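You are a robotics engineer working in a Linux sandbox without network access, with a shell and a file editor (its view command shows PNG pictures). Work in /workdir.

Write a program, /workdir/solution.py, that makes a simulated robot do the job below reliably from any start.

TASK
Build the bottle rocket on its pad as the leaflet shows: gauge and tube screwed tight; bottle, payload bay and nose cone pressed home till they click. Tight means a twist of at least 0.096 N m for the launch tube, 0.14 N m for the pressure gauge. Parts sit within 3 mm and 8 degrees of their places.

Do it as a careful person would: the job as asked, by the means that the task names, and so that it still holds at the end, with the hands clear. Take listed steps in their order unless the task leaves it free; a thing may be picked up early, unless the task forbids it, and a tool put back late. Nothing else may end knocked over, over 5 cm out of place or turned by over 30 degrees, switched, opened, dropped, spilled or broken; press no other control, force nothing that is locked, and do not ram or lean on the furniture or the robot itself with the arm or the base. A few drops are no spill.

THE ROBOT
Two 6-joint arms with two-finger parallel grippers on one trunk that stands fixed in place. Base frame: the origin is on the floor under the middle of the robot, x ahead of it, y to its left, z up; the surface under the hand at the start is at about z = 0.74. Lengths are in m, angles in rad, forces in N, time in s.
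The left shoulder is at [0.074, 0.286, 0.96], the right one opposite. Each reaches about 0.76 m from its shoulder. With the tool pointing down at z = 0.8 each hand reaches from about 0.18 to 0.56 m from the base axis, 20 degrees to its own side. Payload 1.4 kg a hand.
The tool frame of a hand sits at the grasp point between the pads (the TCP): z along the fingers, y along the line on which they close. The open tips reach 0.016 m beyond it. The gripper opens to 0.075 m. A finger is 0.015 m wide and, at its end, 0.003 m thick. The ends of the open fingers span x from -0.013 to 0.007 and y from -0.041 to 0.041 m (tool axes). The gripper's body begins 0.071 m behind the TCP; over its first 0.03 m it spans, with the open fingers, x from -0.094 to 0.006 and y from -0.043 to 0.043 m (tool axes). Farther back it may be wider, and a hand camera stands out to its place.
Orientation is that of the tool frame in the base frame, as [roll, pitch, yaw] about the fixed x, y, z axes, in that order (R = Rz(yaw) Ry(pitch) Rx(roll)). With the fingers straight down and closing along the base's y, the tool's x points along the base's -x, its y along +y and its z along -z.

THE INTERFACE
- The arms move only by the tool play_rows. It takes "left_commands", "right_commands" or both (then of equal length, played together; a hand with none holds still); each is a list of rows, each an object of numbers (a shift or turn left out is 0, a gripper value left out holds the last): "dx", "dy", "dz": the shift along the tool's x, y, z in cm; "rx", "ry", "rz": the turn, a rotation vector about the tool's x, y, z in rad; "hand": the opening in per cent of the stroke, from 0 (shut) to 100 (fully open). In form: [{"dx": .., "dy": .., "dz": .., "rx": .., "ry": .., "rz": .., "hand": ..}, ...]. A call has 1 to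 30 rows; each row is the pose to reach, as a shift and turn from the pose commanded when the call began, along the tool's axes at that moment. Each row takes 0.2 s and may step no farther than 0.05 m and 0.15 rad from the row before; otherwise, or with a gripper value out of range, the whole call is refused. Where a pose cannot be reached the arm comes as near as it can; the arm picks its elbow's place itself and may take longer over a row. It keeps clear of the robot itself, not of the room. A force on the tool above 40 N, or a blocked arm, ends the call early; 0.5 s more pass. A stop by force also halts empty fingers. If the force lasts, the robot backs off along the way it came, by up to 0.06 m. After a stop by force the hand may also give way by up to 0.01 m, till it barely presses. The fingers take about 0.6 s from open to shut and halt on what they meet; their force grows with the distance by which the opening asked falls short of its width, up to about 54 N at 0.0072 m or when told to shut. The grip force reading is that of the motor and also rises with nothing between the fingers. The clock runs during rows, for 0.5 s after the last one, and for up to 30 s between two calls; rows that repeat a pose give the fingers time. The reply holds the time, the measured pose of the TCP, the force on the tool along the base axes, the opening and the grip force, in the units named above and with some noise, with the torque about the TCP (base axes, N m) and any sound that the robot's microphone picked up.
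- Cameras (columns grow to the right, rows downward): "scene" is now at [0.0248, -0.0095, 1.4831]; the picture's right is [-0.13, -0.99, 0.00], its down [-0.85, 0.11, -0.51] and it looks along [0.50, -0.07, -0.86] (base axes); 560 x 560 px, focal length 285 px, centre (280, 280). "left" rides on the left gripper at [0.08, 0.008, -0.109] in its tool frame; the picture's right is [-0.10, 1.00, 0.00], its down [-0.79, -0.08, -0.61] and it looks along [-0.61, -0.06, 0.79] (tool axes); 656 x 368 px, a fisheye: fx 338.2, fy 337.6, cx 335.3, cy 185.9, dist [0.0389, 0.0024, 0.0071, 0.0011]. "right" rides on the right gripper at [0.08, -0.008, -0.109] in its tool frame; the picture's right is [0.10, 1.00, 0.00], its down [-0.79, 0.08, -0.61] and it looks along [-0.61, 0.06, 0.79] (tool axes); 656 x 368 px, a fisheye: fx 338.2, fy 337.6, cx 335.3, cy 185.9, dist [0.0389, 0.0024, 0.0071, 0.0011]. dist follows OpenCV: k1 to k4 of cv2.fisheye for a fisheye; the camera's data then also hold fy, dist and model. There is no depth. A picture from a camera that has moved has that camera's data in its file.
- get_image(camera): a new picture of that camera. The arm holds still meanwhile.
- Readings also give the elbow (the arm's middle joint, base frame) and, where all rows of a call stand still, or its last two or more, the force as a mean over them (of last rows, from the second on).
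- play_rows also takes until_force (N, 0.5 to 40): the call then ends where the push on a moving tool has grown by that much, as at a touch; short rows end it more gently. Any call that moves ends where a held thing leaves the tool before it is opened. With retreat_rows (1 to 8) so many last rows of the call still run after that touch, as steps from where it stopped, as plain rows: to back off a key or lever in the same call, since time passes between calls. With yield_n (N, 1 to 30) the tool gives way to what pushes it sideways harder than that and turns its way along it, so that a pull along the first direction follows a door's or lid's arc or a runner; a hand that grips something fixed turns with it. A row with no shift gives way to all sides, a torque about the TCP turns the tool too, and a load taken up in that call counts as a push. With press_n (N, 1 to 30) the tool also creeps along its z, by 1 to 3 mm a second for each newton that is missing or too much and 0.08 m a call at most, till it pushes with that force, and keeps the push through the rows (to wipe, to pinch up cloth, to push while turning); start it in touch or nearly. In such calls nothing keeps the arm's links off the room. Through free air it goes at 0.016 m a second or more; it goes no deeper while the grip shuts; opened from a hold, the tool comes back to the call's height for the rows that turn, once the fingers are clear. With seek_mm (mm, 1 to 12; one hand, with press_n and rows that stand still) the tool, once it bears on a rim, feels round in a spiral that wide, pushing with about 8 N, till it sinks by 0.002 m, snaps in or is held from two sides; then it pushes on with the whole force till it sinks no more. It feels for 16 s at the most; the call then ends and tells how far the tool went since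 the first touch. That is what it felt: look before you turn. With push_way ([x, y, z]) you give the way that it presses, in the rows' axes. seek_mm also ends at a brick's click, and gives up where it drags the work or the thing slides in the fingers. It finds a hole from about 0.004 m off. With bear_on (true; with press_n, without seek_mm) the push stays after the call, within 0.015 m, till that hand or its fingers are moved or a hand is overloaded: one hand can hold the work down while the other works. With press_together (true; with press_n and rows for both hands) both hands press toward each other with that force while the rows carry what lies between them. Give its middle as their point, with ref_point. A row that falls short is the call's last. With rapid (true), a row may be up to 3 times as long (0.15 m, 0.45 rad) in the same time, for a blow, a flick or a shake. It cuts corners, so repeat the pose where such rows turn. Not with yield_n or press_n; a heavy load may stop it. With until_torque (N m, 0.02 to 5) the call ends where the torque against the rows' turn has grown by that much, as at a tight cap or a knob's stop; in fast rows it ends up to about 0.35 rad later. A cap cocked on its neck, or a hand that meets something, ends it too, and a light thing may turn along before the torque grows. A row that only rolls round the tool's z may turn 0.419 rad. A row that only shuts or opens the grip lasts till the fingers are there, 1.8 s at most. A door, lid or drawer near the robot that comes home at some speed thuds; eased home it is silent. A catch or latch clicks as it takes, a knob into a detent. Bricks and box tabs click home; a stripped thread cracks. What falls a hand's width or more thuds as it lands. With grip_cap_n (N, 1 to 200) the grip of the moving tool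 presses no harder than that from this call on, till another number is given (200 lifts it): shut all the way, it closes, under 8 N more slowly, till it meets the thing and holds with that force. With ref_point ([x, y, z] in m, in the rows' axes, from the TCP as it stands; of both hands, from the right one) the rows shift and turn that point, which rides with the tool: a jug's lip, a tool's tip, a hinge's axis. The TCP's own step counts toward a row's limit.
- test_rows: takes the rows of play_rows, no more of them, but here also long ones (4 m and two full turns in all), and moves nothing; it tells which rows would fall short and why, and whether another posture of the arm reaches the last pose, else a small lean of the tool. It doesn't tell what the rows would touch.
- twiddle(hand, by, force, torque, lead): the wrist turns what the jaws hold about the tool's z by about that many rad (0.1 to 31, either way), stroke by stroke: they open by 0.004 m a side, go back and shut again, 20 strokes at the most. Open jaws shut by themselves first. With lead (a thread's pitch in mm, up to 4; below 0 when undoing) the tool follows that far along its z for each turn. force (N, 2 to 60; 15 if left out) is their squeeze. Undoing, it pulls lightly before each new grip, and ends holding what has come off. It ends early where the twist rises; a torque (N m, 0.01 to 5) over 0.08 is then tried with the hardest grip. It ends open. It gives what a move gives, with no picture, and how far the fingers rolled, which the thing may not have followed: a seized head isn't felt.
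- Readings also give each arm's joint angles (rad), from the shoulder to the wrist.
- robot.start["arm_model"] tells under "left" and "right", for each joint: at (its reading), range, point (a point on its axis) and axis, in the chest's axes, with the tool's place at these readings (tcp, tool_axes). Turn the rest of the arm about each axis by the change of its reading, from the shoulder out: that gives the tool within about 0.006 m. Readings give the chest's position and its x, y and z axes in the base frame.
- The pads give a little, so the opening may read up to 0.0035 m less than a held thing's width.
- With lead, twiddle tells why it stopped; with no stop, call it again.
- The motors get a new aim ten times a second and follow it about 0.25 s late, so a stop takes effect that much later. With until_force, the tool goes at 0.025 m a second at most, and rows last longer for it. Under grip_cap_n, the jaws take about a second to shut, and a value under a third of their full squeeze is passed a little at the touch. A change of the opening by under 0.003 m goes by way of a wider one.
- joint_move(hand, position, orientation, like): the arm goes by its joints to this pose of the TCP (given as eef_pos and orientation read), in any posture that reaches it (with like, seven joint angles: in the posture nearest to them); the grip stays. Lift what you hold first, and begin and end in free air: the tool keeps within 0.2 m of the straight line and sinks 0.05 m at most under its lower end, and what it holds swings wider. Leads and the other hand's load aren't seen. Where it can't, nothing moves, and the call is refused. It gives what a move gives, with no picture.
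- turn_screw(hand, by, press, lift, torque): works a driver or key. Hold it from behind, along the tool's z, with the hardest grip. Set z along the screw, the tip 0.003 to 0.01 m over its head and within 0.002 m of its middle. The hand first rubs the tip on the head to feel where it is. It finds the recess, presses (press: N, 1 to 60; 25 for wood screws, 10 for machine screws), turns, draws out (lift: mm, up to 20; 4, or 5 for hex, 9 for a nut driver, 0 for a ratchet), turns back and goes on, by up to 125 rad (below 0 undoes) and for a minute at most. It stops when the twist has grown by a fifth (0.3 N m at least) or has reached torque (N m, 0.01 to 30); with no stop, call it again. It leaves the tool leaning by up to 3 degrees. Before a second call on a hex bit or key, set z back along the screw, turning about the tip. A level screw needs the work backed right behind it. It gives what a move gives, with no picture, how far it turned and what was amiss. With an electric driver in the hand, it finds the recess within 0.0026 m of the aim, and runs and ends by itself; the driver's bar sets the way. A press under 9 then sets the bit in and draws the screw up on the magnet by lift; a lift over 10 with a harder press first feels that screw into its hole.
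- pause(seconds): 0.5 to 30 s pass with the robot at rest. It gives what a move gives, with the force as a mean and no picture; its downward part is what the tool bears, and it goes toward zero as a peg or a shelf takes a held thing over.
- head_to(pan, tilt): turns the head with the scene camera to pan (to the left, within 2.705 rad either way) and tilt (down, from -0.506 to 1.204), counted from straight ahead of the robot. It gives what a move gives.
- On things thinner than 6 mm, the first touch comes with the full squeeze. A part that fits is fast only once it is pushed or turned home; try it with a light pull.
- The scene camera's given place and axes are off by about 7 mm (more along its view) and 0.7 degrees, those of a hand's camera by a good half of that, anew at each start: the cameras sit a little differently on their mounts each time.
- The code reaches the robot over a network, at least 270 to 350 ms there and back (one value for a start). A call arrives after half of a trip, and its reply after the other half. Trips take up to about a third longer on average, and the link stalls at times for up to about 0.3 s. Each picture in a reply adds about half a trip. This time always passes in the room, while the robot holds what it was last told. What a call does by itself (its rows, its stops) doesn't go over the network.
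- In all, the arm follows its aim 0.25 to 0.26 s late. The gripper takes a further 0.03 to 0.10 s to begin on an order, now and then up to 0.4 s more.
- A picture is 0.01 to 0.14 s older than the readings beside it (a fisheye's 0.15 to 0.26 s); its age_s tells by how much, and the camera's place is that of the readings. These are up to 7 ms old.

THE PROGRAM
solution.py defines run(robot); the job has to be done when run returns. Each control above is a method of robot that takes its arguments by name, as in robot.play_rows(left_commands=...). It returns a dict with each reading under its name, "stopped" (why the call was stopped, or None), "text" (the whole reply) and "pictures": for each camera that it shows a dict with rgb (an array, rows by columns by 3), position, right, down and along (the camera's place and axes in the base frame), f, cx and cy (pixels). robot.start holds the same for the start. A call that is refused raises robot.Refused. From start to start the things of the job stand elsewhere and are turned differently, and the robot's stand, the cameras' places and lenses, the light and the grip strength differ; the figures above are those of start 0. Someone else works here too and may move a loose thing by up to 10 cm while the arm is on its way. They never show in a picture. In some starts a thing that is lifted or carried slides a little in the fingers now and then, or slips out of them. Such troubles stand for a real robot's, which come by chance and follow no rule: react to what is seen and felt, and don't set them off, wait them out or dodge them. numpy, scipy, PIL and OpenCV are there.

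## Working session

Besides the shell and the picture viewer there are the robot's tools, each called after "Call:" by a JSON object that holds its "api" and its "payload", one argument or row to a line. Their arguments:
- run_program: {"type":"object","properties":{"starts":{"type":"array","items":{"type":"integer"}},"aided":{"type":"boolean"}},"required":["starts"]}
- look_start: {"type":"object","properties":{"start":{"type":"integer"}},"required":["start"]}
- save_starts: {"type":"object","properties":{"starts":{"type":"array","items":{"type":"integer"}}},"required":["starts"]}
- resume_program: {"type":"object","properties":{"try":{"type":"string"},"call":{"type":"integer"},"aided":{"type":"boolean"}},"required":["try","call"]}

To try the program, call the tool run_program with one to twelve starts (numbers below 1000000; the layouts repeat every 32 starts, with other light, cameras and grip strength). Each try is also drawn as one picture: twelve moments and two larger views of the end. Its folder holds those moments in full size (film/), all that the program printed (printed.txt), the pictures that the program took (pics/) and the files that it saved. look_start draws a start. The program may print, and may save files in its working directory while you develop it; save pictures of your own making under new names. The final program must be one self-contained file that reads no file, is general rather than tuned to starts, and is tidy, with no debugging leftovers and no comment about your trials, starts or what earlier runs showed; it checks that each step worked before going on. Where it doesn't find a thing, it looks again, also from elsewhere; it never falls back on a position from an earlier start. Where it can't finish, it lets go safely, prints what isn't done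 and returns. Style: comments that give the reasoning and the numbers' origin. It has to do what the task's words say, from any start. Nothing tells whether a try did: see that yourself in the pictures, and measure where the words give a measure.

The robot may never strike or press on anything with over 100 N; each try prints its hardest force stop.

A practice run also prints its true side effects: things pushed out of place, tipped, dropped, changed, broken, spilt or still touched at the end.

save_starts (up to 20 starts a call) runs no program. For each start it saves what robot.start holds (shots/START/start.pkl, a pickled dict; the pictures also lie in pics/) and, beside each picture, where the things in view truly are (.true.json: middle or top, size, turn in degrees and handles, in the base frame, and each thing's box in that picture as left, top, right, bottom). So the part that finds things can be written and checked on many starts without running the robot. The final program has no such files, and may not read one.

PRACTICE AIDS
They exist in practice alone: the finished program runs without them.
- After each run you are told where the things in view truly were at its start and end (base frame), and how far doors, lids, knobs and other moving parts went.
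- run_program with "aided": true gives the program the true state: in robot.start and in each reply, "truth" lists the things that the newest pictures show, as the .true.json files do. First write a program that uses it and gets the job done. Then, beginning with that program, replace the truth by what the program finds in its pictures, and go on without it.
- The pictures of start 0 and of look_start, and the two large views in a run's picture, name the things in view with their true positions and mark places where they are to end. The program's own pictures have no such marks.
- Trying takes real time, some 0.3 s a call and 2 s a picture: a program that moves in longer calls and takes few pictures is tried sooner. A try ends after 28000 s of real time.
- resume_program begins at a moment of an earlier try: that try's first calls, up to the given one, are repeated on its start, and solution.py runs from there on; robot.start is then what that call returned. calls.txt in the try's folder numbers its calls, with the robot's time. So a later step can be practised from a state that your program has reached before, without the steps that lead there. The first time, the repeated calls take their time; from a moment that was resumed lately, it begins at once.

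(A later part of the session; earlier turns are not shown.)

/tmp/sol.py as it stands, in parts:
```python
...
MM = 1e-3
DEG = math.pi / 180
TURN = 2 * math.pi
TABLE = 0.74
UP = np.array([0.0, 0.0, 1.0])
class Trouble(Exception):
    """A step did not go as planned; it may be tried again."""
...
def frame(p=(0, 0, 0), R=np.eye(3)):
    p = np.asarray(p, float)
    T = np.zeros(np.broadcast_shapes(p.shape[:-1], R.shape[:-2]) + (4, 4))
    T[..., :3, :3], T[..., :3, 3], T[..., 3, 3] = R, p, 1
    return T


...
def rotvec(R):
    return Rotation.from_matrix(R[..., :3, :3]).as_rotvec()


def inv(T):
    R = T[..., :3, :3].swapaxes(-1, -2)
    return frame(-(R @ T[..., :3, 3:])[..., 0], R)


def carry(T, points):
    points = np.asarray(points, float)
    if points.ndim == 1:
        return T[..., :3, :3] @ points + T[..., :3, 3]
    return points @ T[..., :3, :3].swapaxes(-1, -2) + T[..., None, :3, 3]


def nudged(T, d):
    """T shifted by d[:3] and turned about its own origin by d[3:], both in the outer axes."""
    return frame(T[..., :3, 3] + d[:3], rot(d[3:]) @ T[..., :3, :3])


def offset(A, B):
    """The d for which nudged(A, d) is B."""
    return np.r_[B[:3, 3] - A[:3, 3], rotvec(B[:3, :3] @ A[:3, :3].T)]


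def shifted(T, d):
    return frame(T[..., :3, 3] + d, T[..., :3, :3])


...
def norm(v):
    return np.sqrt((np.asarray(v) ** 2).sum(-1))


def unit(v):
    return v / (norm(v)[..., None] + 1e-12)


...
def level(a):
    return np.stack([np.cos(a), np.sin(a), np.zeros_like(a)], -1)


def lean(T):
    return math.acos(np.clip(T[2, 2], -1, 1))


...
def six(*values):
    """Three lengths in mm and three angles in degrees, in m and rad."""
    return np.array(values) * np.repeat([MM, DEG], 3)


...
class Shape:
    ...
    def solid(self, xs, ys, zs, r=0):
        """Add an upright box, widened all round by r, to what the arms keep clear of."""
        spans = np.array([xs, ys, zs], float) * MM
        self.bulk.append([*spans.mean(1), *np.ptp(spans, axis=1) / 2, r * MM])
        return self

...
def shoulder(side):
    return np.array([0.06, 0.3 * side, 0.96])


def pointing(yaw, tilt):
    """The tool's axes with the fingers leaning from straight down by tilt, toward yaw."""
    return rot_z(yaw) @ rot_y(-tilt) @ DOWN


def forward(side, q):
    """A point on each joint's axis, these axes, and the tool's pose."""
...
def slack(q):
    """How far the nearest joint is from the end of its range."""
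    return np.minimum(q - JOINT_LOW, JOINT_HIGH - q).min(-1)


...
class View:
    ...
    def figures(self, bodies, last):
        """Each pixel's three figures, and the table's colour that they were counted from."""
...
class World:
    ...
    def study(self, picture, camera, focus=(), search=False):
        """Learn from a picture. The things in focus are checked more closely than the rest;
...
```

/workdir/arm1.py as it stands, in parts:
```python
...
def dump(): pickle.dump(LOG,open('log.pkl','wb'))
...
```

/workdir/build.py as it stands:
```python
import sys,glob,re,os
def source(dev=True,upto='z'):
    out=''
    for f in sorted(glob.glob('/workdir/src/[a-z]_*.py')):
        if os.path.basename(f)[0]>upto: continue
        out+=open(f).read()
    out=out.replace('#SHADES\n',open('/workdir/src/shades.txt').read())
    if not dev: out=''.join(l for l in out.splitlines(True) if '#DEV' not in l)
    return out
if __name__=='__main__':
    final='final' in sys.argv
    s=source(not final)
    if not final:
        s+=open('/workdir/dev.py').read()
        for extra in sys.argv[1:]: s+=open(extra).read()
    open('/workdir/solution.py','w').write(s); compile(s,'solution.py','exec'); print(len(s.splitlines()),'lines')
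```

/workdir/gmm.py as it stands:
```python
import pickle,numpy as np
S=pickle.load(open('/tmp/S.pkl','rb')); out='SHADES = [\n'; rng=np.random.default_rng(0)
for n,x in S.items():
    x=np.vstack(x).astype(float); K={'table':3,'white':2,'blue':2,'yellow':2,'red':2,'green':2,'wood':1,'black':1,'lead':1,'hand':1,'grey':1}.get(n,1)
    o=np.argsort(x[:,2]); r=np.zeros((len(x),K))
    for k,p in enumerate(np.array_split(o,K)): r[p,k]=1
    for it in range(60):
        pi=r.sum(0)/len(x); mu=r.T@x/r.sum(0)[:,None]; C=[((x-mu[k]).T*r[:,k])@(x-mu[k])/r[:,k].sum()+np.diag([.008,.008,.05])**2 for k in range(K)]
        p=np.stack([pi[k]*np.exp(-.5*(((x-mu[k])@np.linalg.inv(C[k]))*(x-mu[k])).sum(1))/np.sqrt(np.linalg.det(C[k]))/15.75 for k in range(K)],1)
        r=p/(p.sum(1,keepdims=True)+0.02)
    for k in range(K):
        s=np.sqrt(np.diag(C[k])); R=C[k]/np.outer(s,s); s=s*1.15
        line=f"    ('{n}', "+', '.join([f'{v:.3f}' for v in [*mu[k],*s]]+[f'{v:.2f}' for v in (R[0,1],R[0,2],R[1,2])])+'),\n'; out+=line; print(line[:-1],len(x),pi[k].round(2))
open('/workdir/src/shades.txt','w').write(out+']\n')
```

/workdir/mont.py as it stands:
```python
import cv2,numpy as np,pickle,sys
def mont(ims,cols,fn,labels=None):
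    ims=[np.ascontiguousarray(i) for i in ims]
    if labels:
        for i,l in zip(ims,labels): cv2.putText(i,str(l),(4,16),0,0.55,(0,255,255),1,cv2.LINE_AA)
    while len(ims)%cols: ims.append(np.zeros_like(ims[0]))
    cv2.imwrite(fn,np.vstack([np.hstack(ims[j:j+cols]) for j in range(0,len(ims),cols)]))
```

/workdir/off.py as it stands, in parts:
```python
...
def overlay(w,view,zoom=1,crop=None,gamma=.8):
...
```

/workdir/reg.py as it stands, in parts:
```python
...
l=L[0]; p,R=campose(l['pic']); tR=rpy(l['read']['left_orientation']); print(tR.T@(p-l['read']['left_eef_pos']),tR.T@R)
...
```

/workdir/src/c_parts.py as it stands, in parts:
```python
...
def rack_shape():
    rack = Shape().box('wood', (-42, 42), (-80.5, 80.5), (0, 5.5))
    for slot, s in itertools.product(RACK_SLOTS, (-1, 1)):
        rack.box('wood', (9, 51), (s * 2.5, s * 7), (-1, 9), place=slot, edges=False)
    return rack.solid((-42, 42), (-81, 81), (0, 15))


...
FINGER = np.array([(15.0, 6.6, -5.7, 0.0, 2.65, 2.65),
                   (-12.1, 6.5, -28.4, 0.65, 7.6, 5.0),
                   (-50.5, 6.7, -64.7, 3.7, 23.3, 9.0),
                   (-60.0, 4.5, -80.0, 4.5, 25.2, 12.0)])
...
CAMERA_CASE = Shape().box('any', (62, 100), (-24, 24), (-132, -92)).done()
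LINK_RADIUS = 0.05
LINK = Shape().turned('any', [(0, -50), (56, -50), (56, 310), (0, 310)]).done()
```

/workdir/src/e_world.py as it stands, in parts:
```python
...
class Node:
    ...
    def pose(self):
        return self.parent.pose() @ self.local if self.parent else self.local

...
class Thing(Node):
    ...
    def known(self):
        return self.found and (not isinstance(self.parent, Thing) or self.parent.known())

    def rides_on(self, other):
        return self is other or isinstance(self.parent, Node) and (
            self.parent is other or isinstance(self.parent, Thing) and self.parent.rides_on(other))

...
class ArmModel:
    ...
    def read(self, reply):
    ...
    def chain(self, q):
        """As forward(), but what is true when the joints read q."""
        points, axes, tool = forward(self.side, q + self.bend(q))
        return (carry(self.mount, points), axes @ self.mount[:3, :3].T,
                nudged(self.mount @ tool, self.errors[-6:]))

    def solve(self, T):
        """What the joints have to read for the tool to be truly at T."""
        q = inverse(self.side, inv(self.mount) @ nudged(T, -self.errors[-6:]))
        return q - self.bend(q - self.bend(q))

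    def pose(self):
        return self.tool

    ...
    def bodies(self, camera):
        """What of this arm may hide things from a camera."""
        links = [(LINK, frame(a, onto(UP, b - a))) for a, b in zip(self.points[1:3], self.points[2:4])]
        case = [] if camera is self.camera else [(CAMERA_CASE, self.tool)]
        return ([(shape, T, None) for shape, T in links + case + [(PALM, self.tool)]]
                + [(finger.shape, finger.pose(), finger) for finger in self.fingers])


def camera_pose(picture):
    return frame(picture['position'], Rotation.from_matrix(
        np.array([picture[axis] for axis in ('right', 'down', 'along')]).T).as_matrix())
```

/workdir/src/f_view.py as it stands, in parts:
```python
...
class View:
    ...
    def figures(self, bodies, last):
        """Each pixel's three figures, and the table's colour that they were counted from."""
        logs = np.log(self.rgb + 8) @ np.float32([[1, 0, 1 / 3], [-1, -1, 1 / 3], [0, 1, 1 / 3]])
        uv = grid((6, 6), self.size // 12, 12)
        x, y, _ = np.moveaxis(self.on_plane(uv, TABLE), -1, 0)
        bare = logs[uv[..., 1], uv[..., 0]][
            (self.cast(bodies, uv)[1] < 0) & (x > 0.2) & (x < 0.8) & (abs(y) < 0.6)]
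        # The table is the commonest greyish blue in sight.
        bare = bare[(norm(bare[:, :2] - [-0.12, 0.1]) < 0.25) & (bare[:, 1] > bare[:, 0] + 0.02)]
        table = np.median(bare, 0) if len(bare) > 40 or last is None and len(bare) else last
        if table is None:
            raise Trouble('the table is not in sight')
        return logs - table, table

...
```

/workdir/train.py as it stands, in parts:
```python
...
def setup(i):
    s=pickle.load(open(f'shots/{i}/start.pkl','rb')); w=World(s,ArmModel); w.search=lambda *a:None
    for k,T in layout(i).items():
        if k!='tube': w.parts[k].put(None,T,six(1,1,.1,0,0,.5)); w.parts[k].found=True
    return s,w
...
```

```bash
cd /workdir; export OMP_NUM_THREADS=1 OPENBLAS_NUM_THREADS=1
cat > /tmp/t4.py <<'E'
exec(open('/workdir/train.py').read().split("for i in sorted")[0])
ims=[];R={}
for i in (9,12,15,5,24,0):
    s,w=setup(i)
    for cam,n in((w.arms[0].camera,'left'),(w.arms[1].camera,'right')):
        v=w.study(s['pictures'][n],cam,search=True)
        for k,x in w.scores.items(): R.setdefault(k.kind,[]).append(round(float(x),2))
        if n=='right' and i in(9,12,15):
            f,t=v.figures(w.bodies(cam),None); print(i,t,[f[y,x].round(2) for x,y in((220,110),(60,100),(30,160),(560,260))])
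            L=v.likeness.reshape(-1,*v.size[::-1]); ims+=[overlay(w,v),np.uint8(255*np.dstack([L[0],L[7],L[9]]))]
for k,x in R.items(): print(k,x)
mont(ims,2,'v/a.png')
E
python3 /tmp/t4.py
```

```text
9 [-0.12  0.08  4.61] [array([ 0.02, -0.04,  0.51], dtype=float32), array([-0.08, -0.56, -0.05], dtype=float32), array([-0.1 , -0.59, -0.08], dtype=float32), array([-0.21, -0.13, -1.13], dtype=float32)]
12 [-0.09  0.09  4.81] [array([-0.03,  0.05,  0.02], dtype=float32), array([ 0.03, -0.04,  0.6 ], dtype=float32), array([ 0.02, -0.03,  0.59], dtype=float32), array([-0.  , -0.01, -0.04], dtype=float32)]
15 [-0.01  0.03  4.93] [array([0.01, 0.  , 0.08], dtype=float32), array([ 0.02, -0.03,  0.55], dtype=float32), array([ 0.02, -0.03,  0.51], dtype=float32), array([-0.01,  0.01,  0.02], dtype=float32)]
finger [0.22, 0.56, 0.27, 0.11, 0.46, 0.25, 0.42, 0.45, 0.16, 0.14, 0.35, 0.11, 0.27, 0.37, 0.26, 0.2]
pad [0.85, 0.73, 0.83, 0.82, 0.73, 0.8, 0.88, 0.75, 0.95, 0.82, 0.88, 0.87]
rack [0.69, 0.77, 0.67, 0.8, 0.85, 0.68, 0.83, 0.82, 0.79, 0.72, 0.85]
can [0.88, 0.92, 0.67, 0.87, 0.98, 0.92, 0.87, 0.97]
bay [0.76, 0.52, 0.69, 0.81, 0.45, 0.77, 0.52, 0.81, 0.75, 0.65, 0.79]
gauge [0.55, 0.43, 0.38, 0.52, 0.49, 0.41, 0.45]
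chute [0.44, 0.71, 0.77, 0.32, 0.51, 0.32, 0.76, 0.61, 0.61]
seal [0.09, 0.34, 0.29, 0.11, 0.11, 0.11, 0.18, 0.22]
bottle [0.72, 0.53, 0.6, 0.58, 0.77, 0.62]
stand [0.58, 0.73, 0.66, 0.98, 0.67, 0.77, 0.77]
collar [0.9, 0.93, 0.93, 0.82, 0.92, 0.91, 0.92, 0.76]
ballast [0.06, 0.03, 0.18, 0.12, 0.1, 0.11]
nose [0.81, 0.96, 0.92]
```

View /workdir/v/a.png

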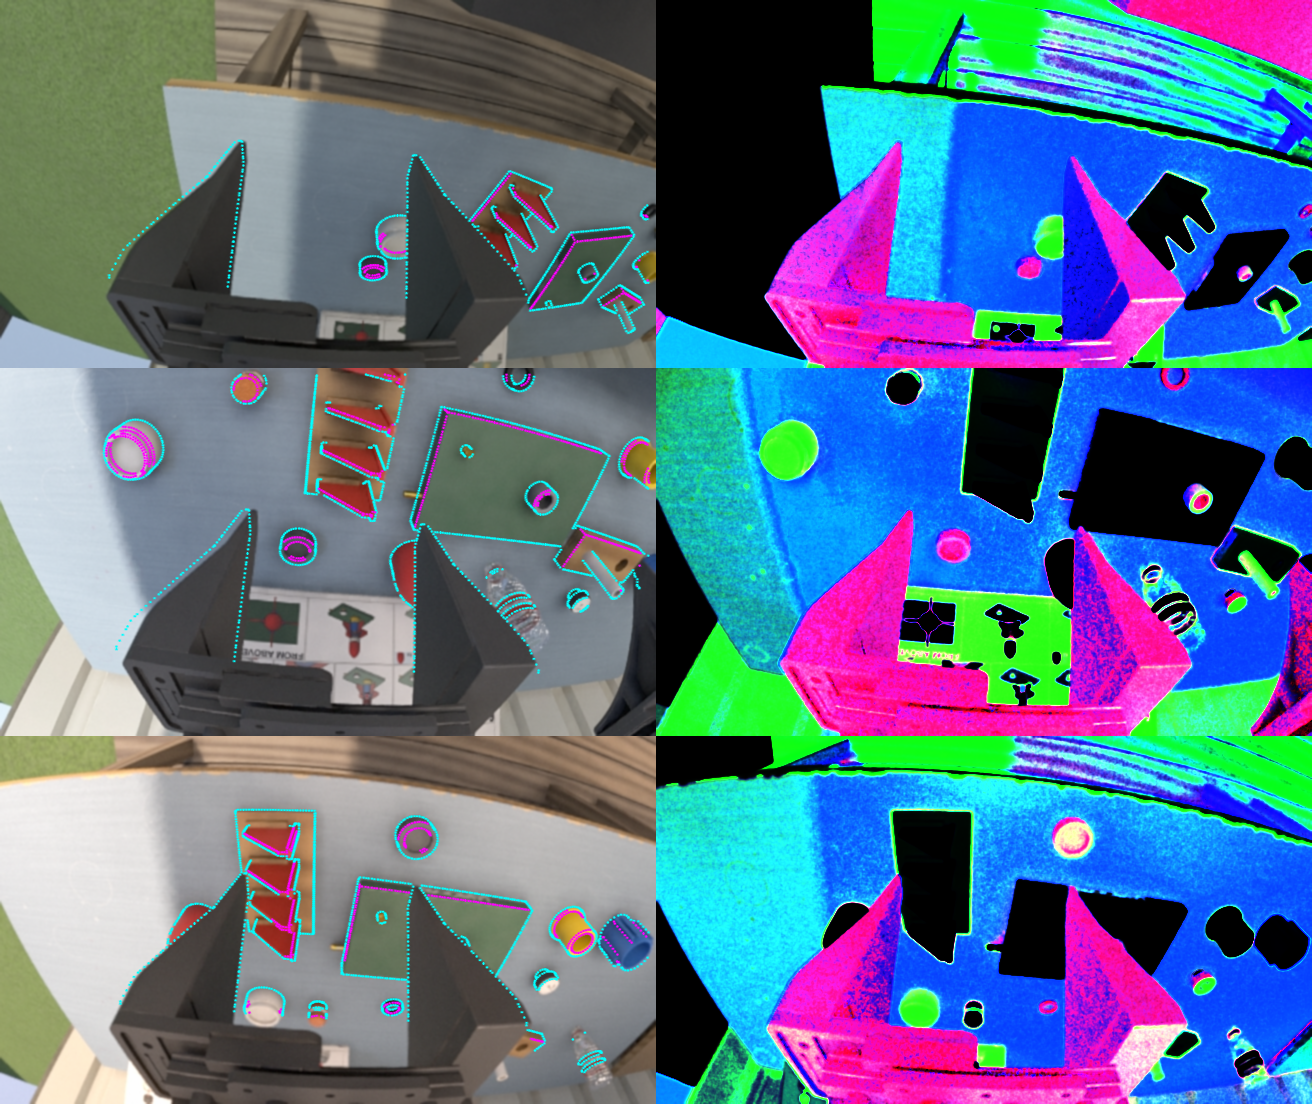

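```bash
cd /workdir; export OMP_NUM_THREADS=1 OPENBLAS_NUM_THREADS=1
python3 - <<'E'
s=open('gmm.py').read()
s=s.replace("    x=np.vstack(x).astype(float);","""    if n=='table':
        out+='''    ('table', 0.000, 0.000, -0.010, 0.021, 0.029, 0.140, -0.59, 0.00, 0.00),
    ('table', 0.015, -0.020, -0.240, 0.028, 0.038, 0.140, -0.70, 0.00, 0.00),
    ('table', 0.025, -0.035, 0.480, 0.022, 0.028, 0.160, -0.60, 0.00, 0.00),
'''; continue
    x=np.vstack(x).astype(float);""").replace("'white':2,'blue':2,'yellow':2,'red':2,'green':2","'white':2,'green':2,'hand':1")
open('gmm.py','w').write(s)
s=open('src/f_view.py').read()
s=s.replace("(bare[:, 1] > bare[:, 0] + 0.02)","(bare[:, 1] > bare[:, 0] - 0.03)")
open('src/f_view.py','w').write(s)
E
python3 gmm.py >/dev/null; python3 train.py; python3 gmm.py; python3 /tmp/t4.py | tail -13
```

```text
    ('green', -0.126, -0.195, -0.758, 0.091, 0.074, 0.390, 0.51, 0.65, 0.11), 6350 0.1
    ('green', -0.138, -0.287, -0.423, 0.030, 0.038, 0.121, -0.08, 0.36, 0.18), 6350 0.89
    ('red', 1.249, -0.200, -0.739, 0.147, 0.116, 0.235, -0.45, -0.43, 0.46), 6007 0.97
    ('yellow', 0.311, -1.391, -0.384, 0.050, 0.341, 0.334, -0.64, -0.49, 0.57), 4295 0.96
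    ('blue', -0.528, 0.552, -0.776, 0.153, 0.091, 0.292, -0.88, 0.58, -0.67), 4020 0.97
    ('orange', 0.642, -0.568, -0.339, 0.060, 0.132, 0.308, -0.91, -0.19, 0.16), 2913 0.98
    ('wood', 0.380, -0.455, -0.368, 0.039, 0.067, 0.256, -0.57, -0.15, -0.08), 6350 0.97
    ('white', 0.107, -0.084, 0.004, 0.049, 0.061, 0.187, -0.85, 0.08, 0.03), 6486 0.1
    ('white', 0.130, -0.111, 0.287, 0.023, 0.033, 0.198, -0.71, 0.04, -0.01), 6486 0.9
    ('grey', 0.081, -0.072, -0.502, 0.041, 0.041, 0.416, 0.13, 0.17, -0.09), 5807 0.97
    ('lead', 0.099, -0.045, -0.660, 0.029, 0.038, 0.307, -0.63, 0.21, -0.10), 3572 0.96
    ('black', 0.076, -0.048, -0.970, 0.051, 0.048, 0.430, -0.70, 0.04, -0.17), 4964 0.99
    ('brass', 0.293, -0.947, -0.561, 0.080, 0.249, 0.310, -0.79, -0.01, 0.45), 1770 0.88
    ('hand', 0.095, -0.067, -0.962, 0.052, 0.046, 0.201, -0.63, 0.31, -0.23), 3780 1.0
finger [0.72, 0.82, 0.67, 0.83, 0.64, 0.69, 0.7, 0.8, 0.73, 0.84, 0.83, 0.78, 0.81, 0.62, 0.77, 0.83, 0.72, 0.86, 0.81, 0.81, 0.87, 0.86]
pad [0.89, 0.76, 0.84, 0.84, 0.75, 0.84, 0.91, 0.79, 0.96, 0.84, 0.89, 0.86]
rack [0.72, 0.79, 0.7, 0.82, 0.84, 0.7, 0.85, 0.84, 0.79, 0.77, 0.85]
can [0.93, 0.96, 0.69, 0.96, 0.99, 0.93, 0.87, 0.99]
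nose [0.91, 0.78, 0.93, 0.89]
bay [0.85, 0.52, 0.71, 0.78, 0.5, 0.71, 0.66, 0.86, 0.86, 0.78, 0.81]
gauge [0.69, 0.72, 0.35, 0.43, 0.74, 0.68, 0.66, 0.76]
chute [0.57, 0.8, 0.85, 0.45, 0.62, 0.42, 0.85, 0.69, 0.72]
seal [0.7, 0.75, 0.84, 0.69, 0.75, 0.64, 0.62, 0.75, 0.79]
ballast [0.61, 0.61, 0.7, 0.71, 0.68, 0.75, 0.75, 0.68]
bottle [0.69, 0.51, 0.63, 0.43, 0.77, 0.59]
stand [0.76, 0.77, 0.73, 0.99, 0.82, 0.83, 0.86]
collar [0.91, 0.83, 0.93, 0.82, 0.9, 0.93, 0.79, 0.75]
```

View /workdir/v/a.png

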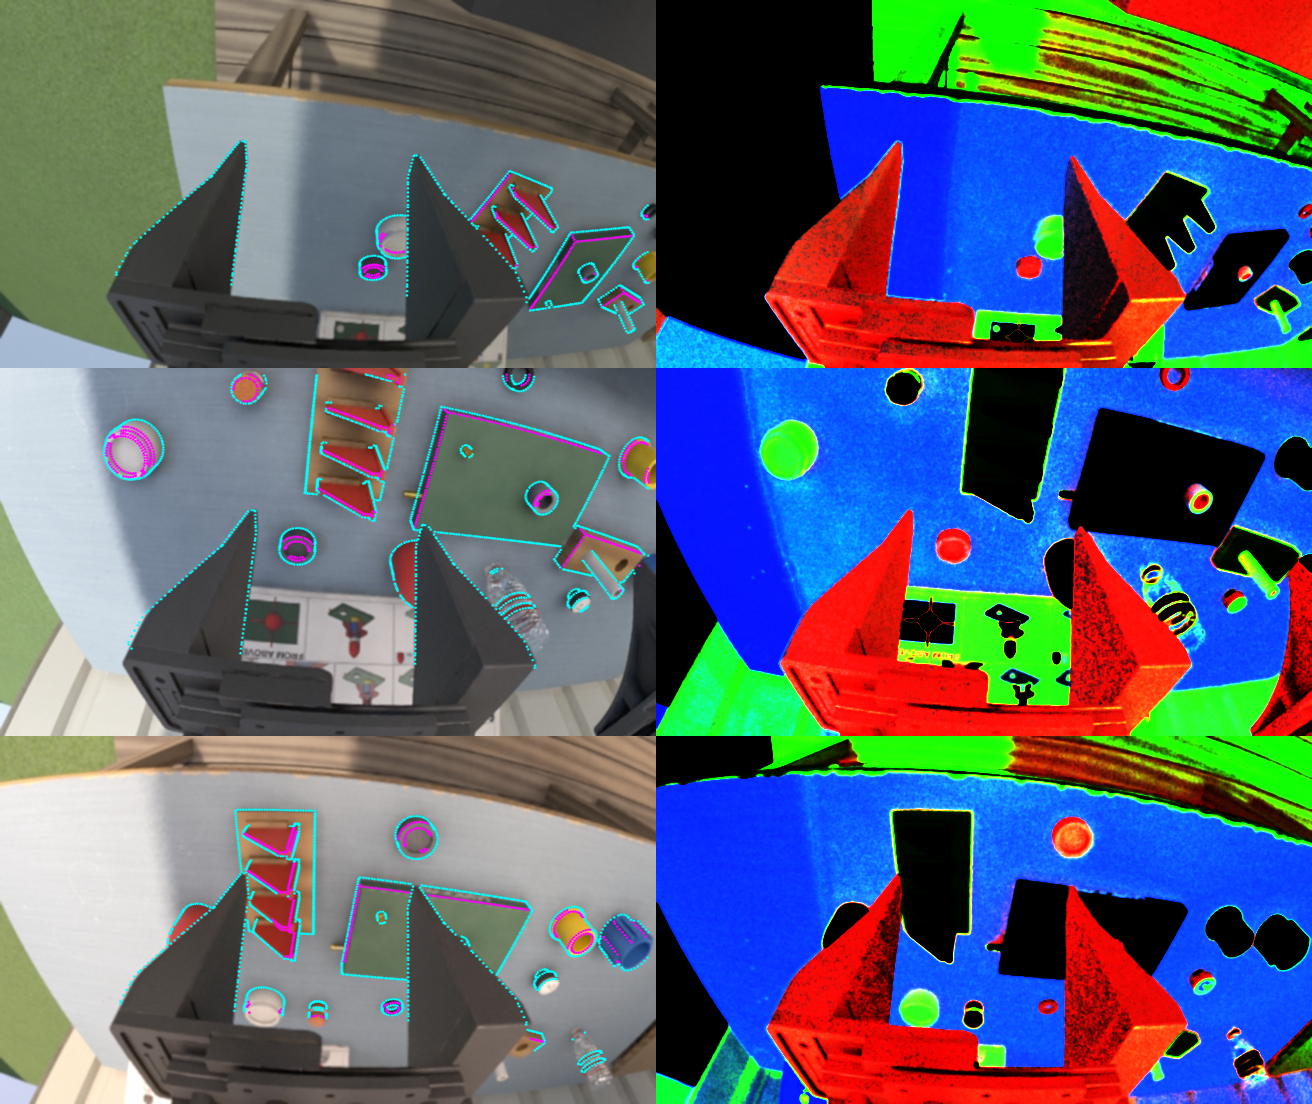

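```bash
cd /workdir; python3 - <<'E'
s=open('gmm.py').read()
s=s.replace("out+']\\n'","out+\"    ('hand', -0.020, 0.000, -1.200, 0.110, 0.090, 0.250, -0.30, 0.00, 0.00),\\n]\\n\"")
open('gmm.py','w').write(s)
s=open('src/c_parts.py').read()
s=s.replace("return rack.solid((-42, 42), (-81, 81), (0, 15))","return rack.solid((-42, 42), (-81, 81), (0, 6)).solid((-17, 26), (-70, 70), (0, 15))")
s=s.replace("LINK_RADIUS = 0.05\n","")
open('src/c_parts.py','w').write(s)
E
python3 gmm.py >/dev/null
cat > src/h_space.py <<'E'


# ---------------------------------------------------------------------------
# Keeping clear of things
# ---------------------------------------------------------------------------

ROOMY = 0.035       # clearances are not told apart beyond this
STROKE = 0.075      # the gripper's full opening


def finger_balls():
    """Balls (x, y, z, radius) that fill the finger on the +y side."""
    balls = []
    for z in (13.7, 8, 1, -7, -15, -24, -34, -45, -55):
        front, back, inner, outer, thin = (np.interp(-z, -FINGER[:, 0], c) for c in FINGER.T[1:])
        for share in np.linspace(0, 1, math.ceil((front - back) / (9 - min(z, 0) / 8)) + 1):
            r = (outer + share * (thin - outer) - inner) / 2
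            balls.append((front - r + share * (back - front + 2 * r), inner + r, z, r))
    return np.array(balls) * MM


FINGER_BALLS = finger_balls()
# The gripper's body, its motor, the camera and its stalk; all are 4 mm larger than life.
HAND_BALLS = np.array(
    [(x, y, -84, 22) for x in (-78, -56, -32, -10) for y in (-38, -13, 13, 38)]
    + [(-44, 0, z, 42) for z in (-125, -160)] + [(80, y, -110, 19) for y in (-7, 7)]
    + [(x, 0, -128 + x / 5, 12) for x in (5, 25, 45, 62)]) * MM


def hand_balls(gap):
    finger = FINGER_BALLS + [0, gap / 2, 0, 0]
    return np.vstack([HAND_BALLS, finger, finger * [1, -1, 1, 1]])


def link_balls(points):
    """Balls along the forearm and the wrist."""
    share = np.linspace(0, 1, 6)[:, None]
    line = points[..., 2:3, :] * (1 - share) + points[..., 3:4, :] * share
    line = np.concatenate([line, points[..., 4:5, :]], -2)
    return np.concatenate([line, np.full(line.shape[:-1] + (1,), 0.055)], -1)


def load_balls(thing):
    """Points all round a thing in a hand, in the tool's frame."""
    points = []
    for *middle, hx, hy, hz, r in thing.shape.bulk:
        rim = r * level(np.arange(10) * TURN / 10) if r else np.array(
            [(a * hx, b * hy, 0) for a in (-1, 0, 1) for b in (-1, 1)])
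        points += [rim + middle + z * UP for z in np.linspace(-hz, hz, 2 + int(hz / 0.015))]
    return np.pad(carry(thing.local, np.vstack(points)), ((0, 0), (0, 1)))


def placed(T, balls):
    centres = carry(T, balls[:, :3])
    return np.concatenate([centres, np.broadcast_to(balls[:, 3:], centres.shape[:-1] + (1,))], -1)


def distance_to(bulk, points):
    """From each point to the nearest of some rounded boxes; below 0 inside one."""
    out = abs(points[:, None] - bulk[:, :3]) - bulk[:, 3:6]
    side = norm(np.maximum(out[..., :2], 0)) + np.minimum(out[..., :2].max(-1), 0) - bulk[:, 6]
    top = out[..., 2]
    return (np.hypot(np.maximum(side, 0), np.maximum(top, 0))
            + np.minimum(np.maximum(side, top), 0)).min(1)


class Space:
    """What one arm has to keep clear of."""

    def __init__(self, world, arm, ignore=(), loaded=False, other_arm=True):
        self.arm = arm
        self.solids = [(inv(t.pose()), t.shape) for t in world.things if t.known()
                       and not any(t.rides_on(n) for n in (*ignore, *world.arms))]
        self.load = np.vstack([np.zeros((0, 4))] + [load_balls(t) for t in world.things
                                                    if loaded and t.parent is arm])
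        other = world.arms[world.arms[0] is arm]
        self.other = np.vstack([link_balls(other.points), placed(other.tool, HAND_BALLS[::3]),
                                [[*other.tool[:3, 3], 0.05]]]) if other_arm else np.zeros((0, 4))

    def clearance(self, q, gap):
        """How far the arm stays from everything, for each of a stack of joint readings."""
        points, _, tool = self.arm.chain(q)
        balls = np.concatenate([link_balls(points),
                                placed(tool, np.vstack([hand_balls(gap), self.load]))], 1)
        centres, radii = balls[..., :3].reshape(-1, 3), balls[..., 3].ravel()
        room = np.minimum(centres[:, 2] - radii - TABLE, ROOMY)
        for T, shape in self.solids:
            middle = carry(inv(T), shape.centre)
            near = np.flatnonzero(centres[:, 2] - radii < middle[2] + shape.radius + ROOMY)
            near = near[norm(centres[near] - middle) - radii[near] < shape.radius + ROOMY]
            if len(near):
                room[near] = np.minimum(
                    room[near], distance_to(shape.bulk, carry(T, centres[near])) - radii[near])
        room = room.reshape(len(q), -1).min(1)
        coarse = balls[:, ::3]
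        if len(self.other):
            apart = norm(coarse[:, :, None, :3] - self.other[:, :3]) - self.other[:, 3] - 0.02
            room = np.minimum(room, (apart.min(2) - coarse[..., 3]).min(1))
        # The arm's own foot is a column 0.05 m in radius under its shoulder.
        camera = carry(tool, HAND_BALLS[18, :3]) - shoulder(self.arm.side)
        return np.minimum(room, np.where(camera[:, 2] < 0.08, norm(camera[:, :2]) - 0.07, ROOMY))

    def sweep(self, a, b):
        """Joint readings from a to b, close enough together for nothing to slip between them."""
        return np.linspace(a, b, 2 + int(self.length(a, b) / 0.008))

    @staticmethod
    def length(a, b):
        """About how far the hand's farthest point goes; the figures are each joint's lever."""
        return norm((a - b) * [0.5, 0.5, 0.4, 0.24, 0.18, 0.12])

    def stops(self, start, goal):
        """Where a path may turn: above and behind both of its ends, and high over the table."""
        arm, poses = self.arm, []
        for q in (start, goal):
            T = arm.chain(q)[2]
            back, home = -T[:3, 2], -level(q[0])
            poses += [shifted(T, way * far) for far in (0.03, 0.07, 0.13, 0.2)
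                      for way in (UP, back, unit(UP + home), unit(UP + 3 * home))]
        for bearing in np.linspace(start[0], goal[0], 3):
            poses += [frame(shoulder(arm.side) + out * level(bearing) + up * UP, pointing(bearing, tilt))
                      for out, up, tilt in ((0.3, 0, 0.1), (0.45, 0.03, 0.55), (0.33, 0.17, 0.5),
                                            (0.48, 0.17, 0.9))]
        stops = arm.solve(np.array(poses))
        return np.vstack([start, goal, stops[slack(stops) > 0.03]])

    def path(self, goal, gap):
        """The shortest way by some stops that keeps clear, as closely spaced joint readings."""
        stops = self.stops(self.arm.q, goal)
        ends, at_ends = self.arm.chain(stops[:2])[2][:, :3, 3], self.clearance(stops[:2], gap)

        def spare(q, wanted):
            """Near its ends a path can't be asked for more room than the ends have."""
            away = norm(self.arm.chain(q)[2][:, None, :3, 3] - ends)
            asked = at_ends - 0.0015 + wanted * 10 * np.maximum(away - 0.05, 0)
            return self.clearance(q, gap) - np.minimum(wanted, asked.min(1))

        for wanted in (0.025, 0.008):
            cost = self.length(stops[:, None], stops) + 0.03
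            bad = spare(stops, wanted) < 0
            cost[bad] = cost[:, bad] = 0
            proved = set()
            for _ in range(120):
                _, before = dijkstra(cost, indices=1, return_predecessors=True)
                if before[0] < 0:
                    break
                route = [0]
                while route[-1] != 1:
                    route.append(before[route[-1]])
                legs = list(zip(route, route[1:]))
                for i, j in legs:
                    if (i, j) not in proved and spare(self.sweep(stops[i], stops[j]), wanted).min() < 0:
                        cost[i, j] = cost[j, i] = 0
                        break
                    proved.add((i, j))
                else:
                    return np.vstack([self.sweep(stops[i], stops[j])[1:] for i, j in legs])
        raise Trouble(f'no clear way for the {self.arm.name} arm')
E
cat > src/i_arm.py <<'E'


# ---------------------------------------------------------------------------
# Moving an arm
# ---------------------------------------------------------------------------

class Arm(ArmModel):
    """The poses given to these methods are where the tool is to be in truth."""

    def __init__(self, robot, state, name, start):
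        super().__init__(state, name, start)
        self.robot = robot
        self.command = self.reading
        self.lead = np.zeros(6)     # what is added to a command, against sag and friction
        self.opening = STROKE
        self.parked = False
        self.stopped, self.heard = None, ''

    def play(self, commands, **options):
        """Play poses as the motors count them. Returns False if that was stopped on the way."""
        self.parked = False
        for first in range(0, len(commands), 30):
            batch = commands[first:first + 30]
            steps = inv(self.command) @ np.array(batch)
            rows = [dict(zip(('dx', 'dy', 'dz', 'rx', 'ry', 'rz', 'hand'),
                             map(float, (*100 * D[:3, 3], *rotvec(D), 100 * self.opening / STROKE))))
                    for D in steps]
            reply = self.robot.play_rows(**{f'{self.name}_commands': rows}, **options)
            self.read(reply)
            self.command = batch[-1]
            self.heard += str(reply.get('heard') or '')
            self.stopped = reply['stopped'] or ('out of reach' in reply['text'] and 'out of reach')
            if self.stopped:
                self.command = self.reading
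                return False
        return True

    def follow(self, q, pace=0.045, hold=0, **options):
        """Go along joint readings, at most pace (one figure, or one for each) in a row's time."""
        poses = np.concatenate([[self.command], nudged(forward(self.side, q)[2], self.lead)])
        steps = inv(poses[:-1]) @ poses[1:]
        pace = np.broadcast_to(pace, len(q))
        # A row may step 0.05 m and 0.15 rad; slow rows turn more slowly too.
        time = np.r_[0, np.cumsum(np.maximum(
            norm(steps[:, :3, 3]) / pace, norm(rotvec(steps)) / np.minimum(0.13, 8 * pace)) + 1e-9)]
        commands = []
        for t in np.linspace(0, time[-1], math.ceil(time[-1]) + 1)[1:]:
            i = min(np.searchsorted(time, t), len(q)) - 1
            share = (t - time[i]) / (time[i + 1] - time[i])
            commands.append(nudged(poses[i], share * offset(poses[i], poses[i + 1])))
        return self.play(commands + commands[-1:] * hold, **options)

    def reach(self, poses):
        q = self.solve(np.array(poses))
        if slack(q).min() < -0.02:
            raise Trouble(f'out of the {self.name} arm\'s reach')
        return q

    def line(self, T, pace=0.015):
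        """Go straight to T."""
        if not self.follow(self.reach([T]), pace):
            raise Trouble(f'the {self.name} arm was stopped: {self.stopped}')

    def settle(self, T, across=0.001, along=0.002, tries=4):
        """Go straight to T, and correct until the readings agree: across and along the upright."""
        self.line(T)
        for _ in range(tries):
            miss = offset(self.tool, T)
            if norm(miss[:2]) < across and abs(miss[2]) < along and norm(miss[3:]) < 0.012:
                return
            self.lead = np.clip(self.lead + 0.9 * miss, -LEAD_LIMIT, LEAD_LIMIT)
            self.line(T)

    def grip(self, opening, squeeze=None):
        """Open to so many m, or, with a squeeze in N, shut on what is there."""
        self.opening = min(opening, STROKE)
        self.play([self.command] * (6 if squeeze else 2), **({'grip_cap_n': squeeze} if squeeze else {}))

    def ease(self):
        """Stop pushing against whatever the hand has met."""
        self.line(self.tool)


LEAD_LIMIT = six(10, 10, 14, 2, 2, 2)       # more than sag and friction call for
E
cat > dev.py <<'E'


# ------------------------------- development only -------------------------------
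import pickle, time, os, sys, traceback
np.set_printoptions(precision=1, suppress=True, linewidth=220)
NAMES={'launch pad':'pad','neck seal':'seal','release collar':'collar','fin can':'can','rocket fin':'fin','ballast weight':'ballast','rolled parachute':'chute','launch tube':'tube','rocket bottle':'bottle','payload bay':'bay','nose cone':'nose','pressure gauge':'gauge','fin holder':'rack','bottle holder':'stand'}
def snapshot(w):
    M=w.state.members; d=[]
    for m in M:
        e={k:v for k,v in m.__dict__.items() if k not in('state','parent','shape','robot','fingers','camera','at')}
        if hasattr(m,'parent'): e['parent']=M.index(m.parent) if m.parent else None
        d.append(e)
    return dict(members=d,P=np.float32(w.state.P),colours={M.index(k):v for k,v in w.table_colours.items()},footprint=w.footprint)
def restore(w,s):
    M=w.state.members; w.state.P=np.float64(s['P']); w.table_colours={M[k]:v for k,v in s['colours'].items()}; w.footprint=s['footprint']
    for m,e in zip(M,s['members']):
        m.__dict__.update(e)
        if 'parent' in e: m.parent=None if e['parent'] is None else M[e['parent']]
class Tap:
    def __init__(s,robot,n=0): s.robot=robot; s.start=robot.start; s.Refused=robot.Refused; s.n=n; s.truth=None; s.moves=open('moves.pkl','wb'); s.clock=0
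    def __getattr__(s,k):
        def call(**kw):
            r=getattr(s.robot,k)(**kw); s.n+=1; s.clock=r.get('clock',s.clock)
            if k=='get_image': s.truth=r.get('truth')
            if r.get('stopped') or r.get('heard') or 'out of reach' in r['text']:
                extra=[l for l in r['text'].split('\n') if not l.startswith(('clock','left_','right_','chest','head','truth','left joints','right joints','stops so far'))]
                print(f'   [{s.n}]',' '.join(extra)[:230])
            return r
        return call
TAP=None; RESUME=None; STOP=None
def note(*a): print(f'[{TAP.n}]' if TAP else '',*a,flush=True)
_study=World.study
def study(w,picture,camera,focus=(),search=False):
    if TAP is None: return _study(w,picture,camera,focus,search)
    pickle.dump(dict(n=TAP.n,world=snapshot(w),pic={k:v for k,v in picture.items() if k!='rgb'},camera=w.state.members.index(camera),focus=[w.state.members.index(t) for t in focus],search=search,truth=TAP.truth),LOOKS); LOOKS.flush()
    t=time.process_time(); had=[x for x in w.things if x.found]; v=_study(w,picture,camera,focus,search); CPU[0]+=time.process_time()-t
    s=f"look {'scene' if camera is w.head_camera else camera.parent.name[0]}"
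    for x in w.things:
        if x in focus or x.found!=(x in had):
            s+=f" | {x.kind}{'' if x.found else ' LOST'} {w.scores.get(x,np.nan):.2f}"
            c=[t for t in TAP.truth or [] if NAMES.get(t['name'])==x.kind]
            if c and x.known():
                p=x.middle()+(x.pose()[:3,0]*.01 if x.kind=='pad' else 0); t=min(c,key=lambda t:norm(p-t['centre'])); e=(p-t['centre'])*1e3
                if x.kind in('pad','rack','stand'): e[2]=0
                s+=f" e{e} t{lean(x.pose())/DEG:.0f}/{t['tilt']}"
    note(s); return v
World.study=study
_play=Arm.play
def play(a,commands,**o):
    r=_play(a,commands,**o)
    if TAP: pickle.dump(dict(n=TAP.n,arm=a.name,rows=len(commands),cmd=commands[-1],read=a.reading,tool=a.tool,q=a.q,lead=a.lead,force=a.force,moment=a.moment,gap=a.gap,opt=o,stopped=a.stopped),TAP.moves); TAP.moves.flush()
    return r
Arm.play=play
def mark(job):
    if TAP: pickle.dump(dict(n=TAP.n,world=snapshot(job.world)),MARKS); MARKS.flush()
def loadall(fn):
    f=open(fn,'rb'); out=[]
    while True:
        try: out.append(pickle.load(f))
        except EOFError: return out
CPU=[0]
def run(robot):
    global TAP,LOOKS,MARKS
    LOOKS=open('looks.pkl','wb'); MARKS=open('marks.pkl','wb'); TAP=Tap(robot,RESUME[1] if RESUME else 0); start=robot.start
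    if RESUME:
        import glob
        TAP.start=dict(start,pictures=pickle.load(open('/workdir/shots/0/start.pkl','rb'))['pictures'])
    job=Job(TAP)
    if RESUME:
        restore(job.world,[m for m in loadall(f'/workdir/runs/{RESUME[0]}/marks.pkl') if m['n']==RESUME[1]][-1]['world']); job.survey=lambda:None
    try: (STOP or Job.work)(job)
    except Exception: traceback.print_exc(file=sys.stdout)
    note(f'clock {TAP.clock:.0f} cpu {time.process_time():.0f} vision {CPU[0]:.0f}')
E
cat > src/k_job.py <<'E'


# ---------------------------------------------------------------------------
# The job
# ---------------------------------------------------------------------------

class Handler:
    """Looking and moving about."""

    def __init__(self, robot):
        self.robot = robot
        self.world = World(robot.start, functools.partial(Arm, robot))
        self.arms, self.parts = self.world.arms, self.world.parts

    def look(self, arm, *focus, search=False):
        picture = self.robot.get_image(camera=arm.name)['pictures'][arm.name]
        self.world.study(picture, arm.camera, focus, search)

    def look_from_above(self, *focus):
        picture = self.robot.get_image(camera='scene')['pictures']['scene']
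        self.world.head.local = camera_pose(picture)
        self.world.study(picture, self.world.head_camera, focus, True)

    def travel(self, arm, T):
        """Go to T by a clear way, the other arm having made room."""
        self.park(self.arms[self.arms[0] is arm])
        self.move(arm, T)

    def move(self, arm, T):
        space = Space(self.world, arm, loaded=True)
        gap = max(arm.gap, arm.opening)
        q = space.path(arm.reach([T])[0], gap)
        arm.lead = np.array([0, 0, SAG, 0, 0, 0])
        if not arm.follow(q, np.clip(0.005 + 1.2 * space.clearance(q, gap), 0.008, 0.045)):
            raise Trouble(f'the {arm.name} arm was stopped: {arm.stopped}')

    def park(self, arm):
        if not arm.parked:
            self.move(arm, self.post(arm, 65, 0.27, 1.0, 10, 65))
            arm.parked = True

    @staticmethod
    def post(arm, bearing, out, z, tilt, facing):
        """A pose by bearing and distance from the shoulder; degrees count to the arm's own side."""
        place = shoulder(arm.side) + out * level(arm.side * bearing * DEG)
        return frame([*place[:2], z], pointing(arm.side * facing * DEG, tilt * DEG))

    def survey(self):
        """Find everything. Seeing the same things from many postures also tells the arms' errors."""
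        pictures = self.robot.start['pictures']
        for arm in self.arms:
            self.world.study(pictures[arm.name], arm.camera, (), True)
        for arm in self.arms:
            self.park(arm)
        self.robot.head_to(pan=0, tilt=0.95)
        self.look_from_above()
        for arm in self.arms:
            for post in SURVEY:
                self.travel(arm, self.post(arm, *post))
                self.look(arm, search=True)


SAG = 0.003
SURVEY = [(35, 0.3, 1.0, 25, -35), (0, 0.27, 0.98, -10, 0), (-5, 0.33, 1.02, 25, 0),
          (-45, 0.33, 1.0, 10, -20), (-35, 0.42, 0.97, 20, -45)]


class Job(Handler):
    def work(self):
        self.survey()
E
cat > /tmp/t5.py <<'E'
exec(open('/workdir/off.py').read())
s=pickle.load(open('shots/3/start.pkl','rb'))
class R: start=s
j=Job(R())
for a in j.arms:
    for p in SURVEY+[(65,.27,1.0,10,65)]:
        q=a.solve(j.post(a,*p)); t=time.time(); P=Space(j.world,a,other_arm=False).path(q,.075); print(q,slack(q).round(2),len(P),round(time.time()-t,3))
print(len(hand_balls(.07)))
E
python3 /tmp/t5.py; python3 build.py
```

```text
[0.7  0.05 1.7  1.29 1.98 1.29] 0.25 105 0.003
[ 0.    0.34  1.5   1.5   1.57 -0.  ] 0.04 54 0.003
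[-0.09  0.01  1.69  1.02  1.53 -0.09] 0.52 57 0.002
[-0.76  0.24  1.47  1.28  1.51 -0.41] 0.26 15 0.002
[-0.6   0.44  1.35  1.02  1.64  0.17] 0.51 24 0.002
[ 1.12  0.01  1.73  1.23  1.55 -0.01] 0.3 126 0.003
[-0.7   0.05  1.7   1.29  1.16 -1.29] 0.25 66 0.003
[ 0.    0.34  1.5   1.5   1.57 -0.  ] 0.04 22 0.002
[0.09 0.01 1.69 1.02 1.61 0.09] 0.52 18 0.002
[0.76 0.24 1.47 1.28 1.63 0.41] 0.26 34 0.002
[ 0.6   0.44  1.35  1.02  1.5  -0.17] 0.51 33 0.002
[-1.12  0.01  1.73  1.23  1.59  0.01] 0.3 87 0.003
112
1524 lines
```

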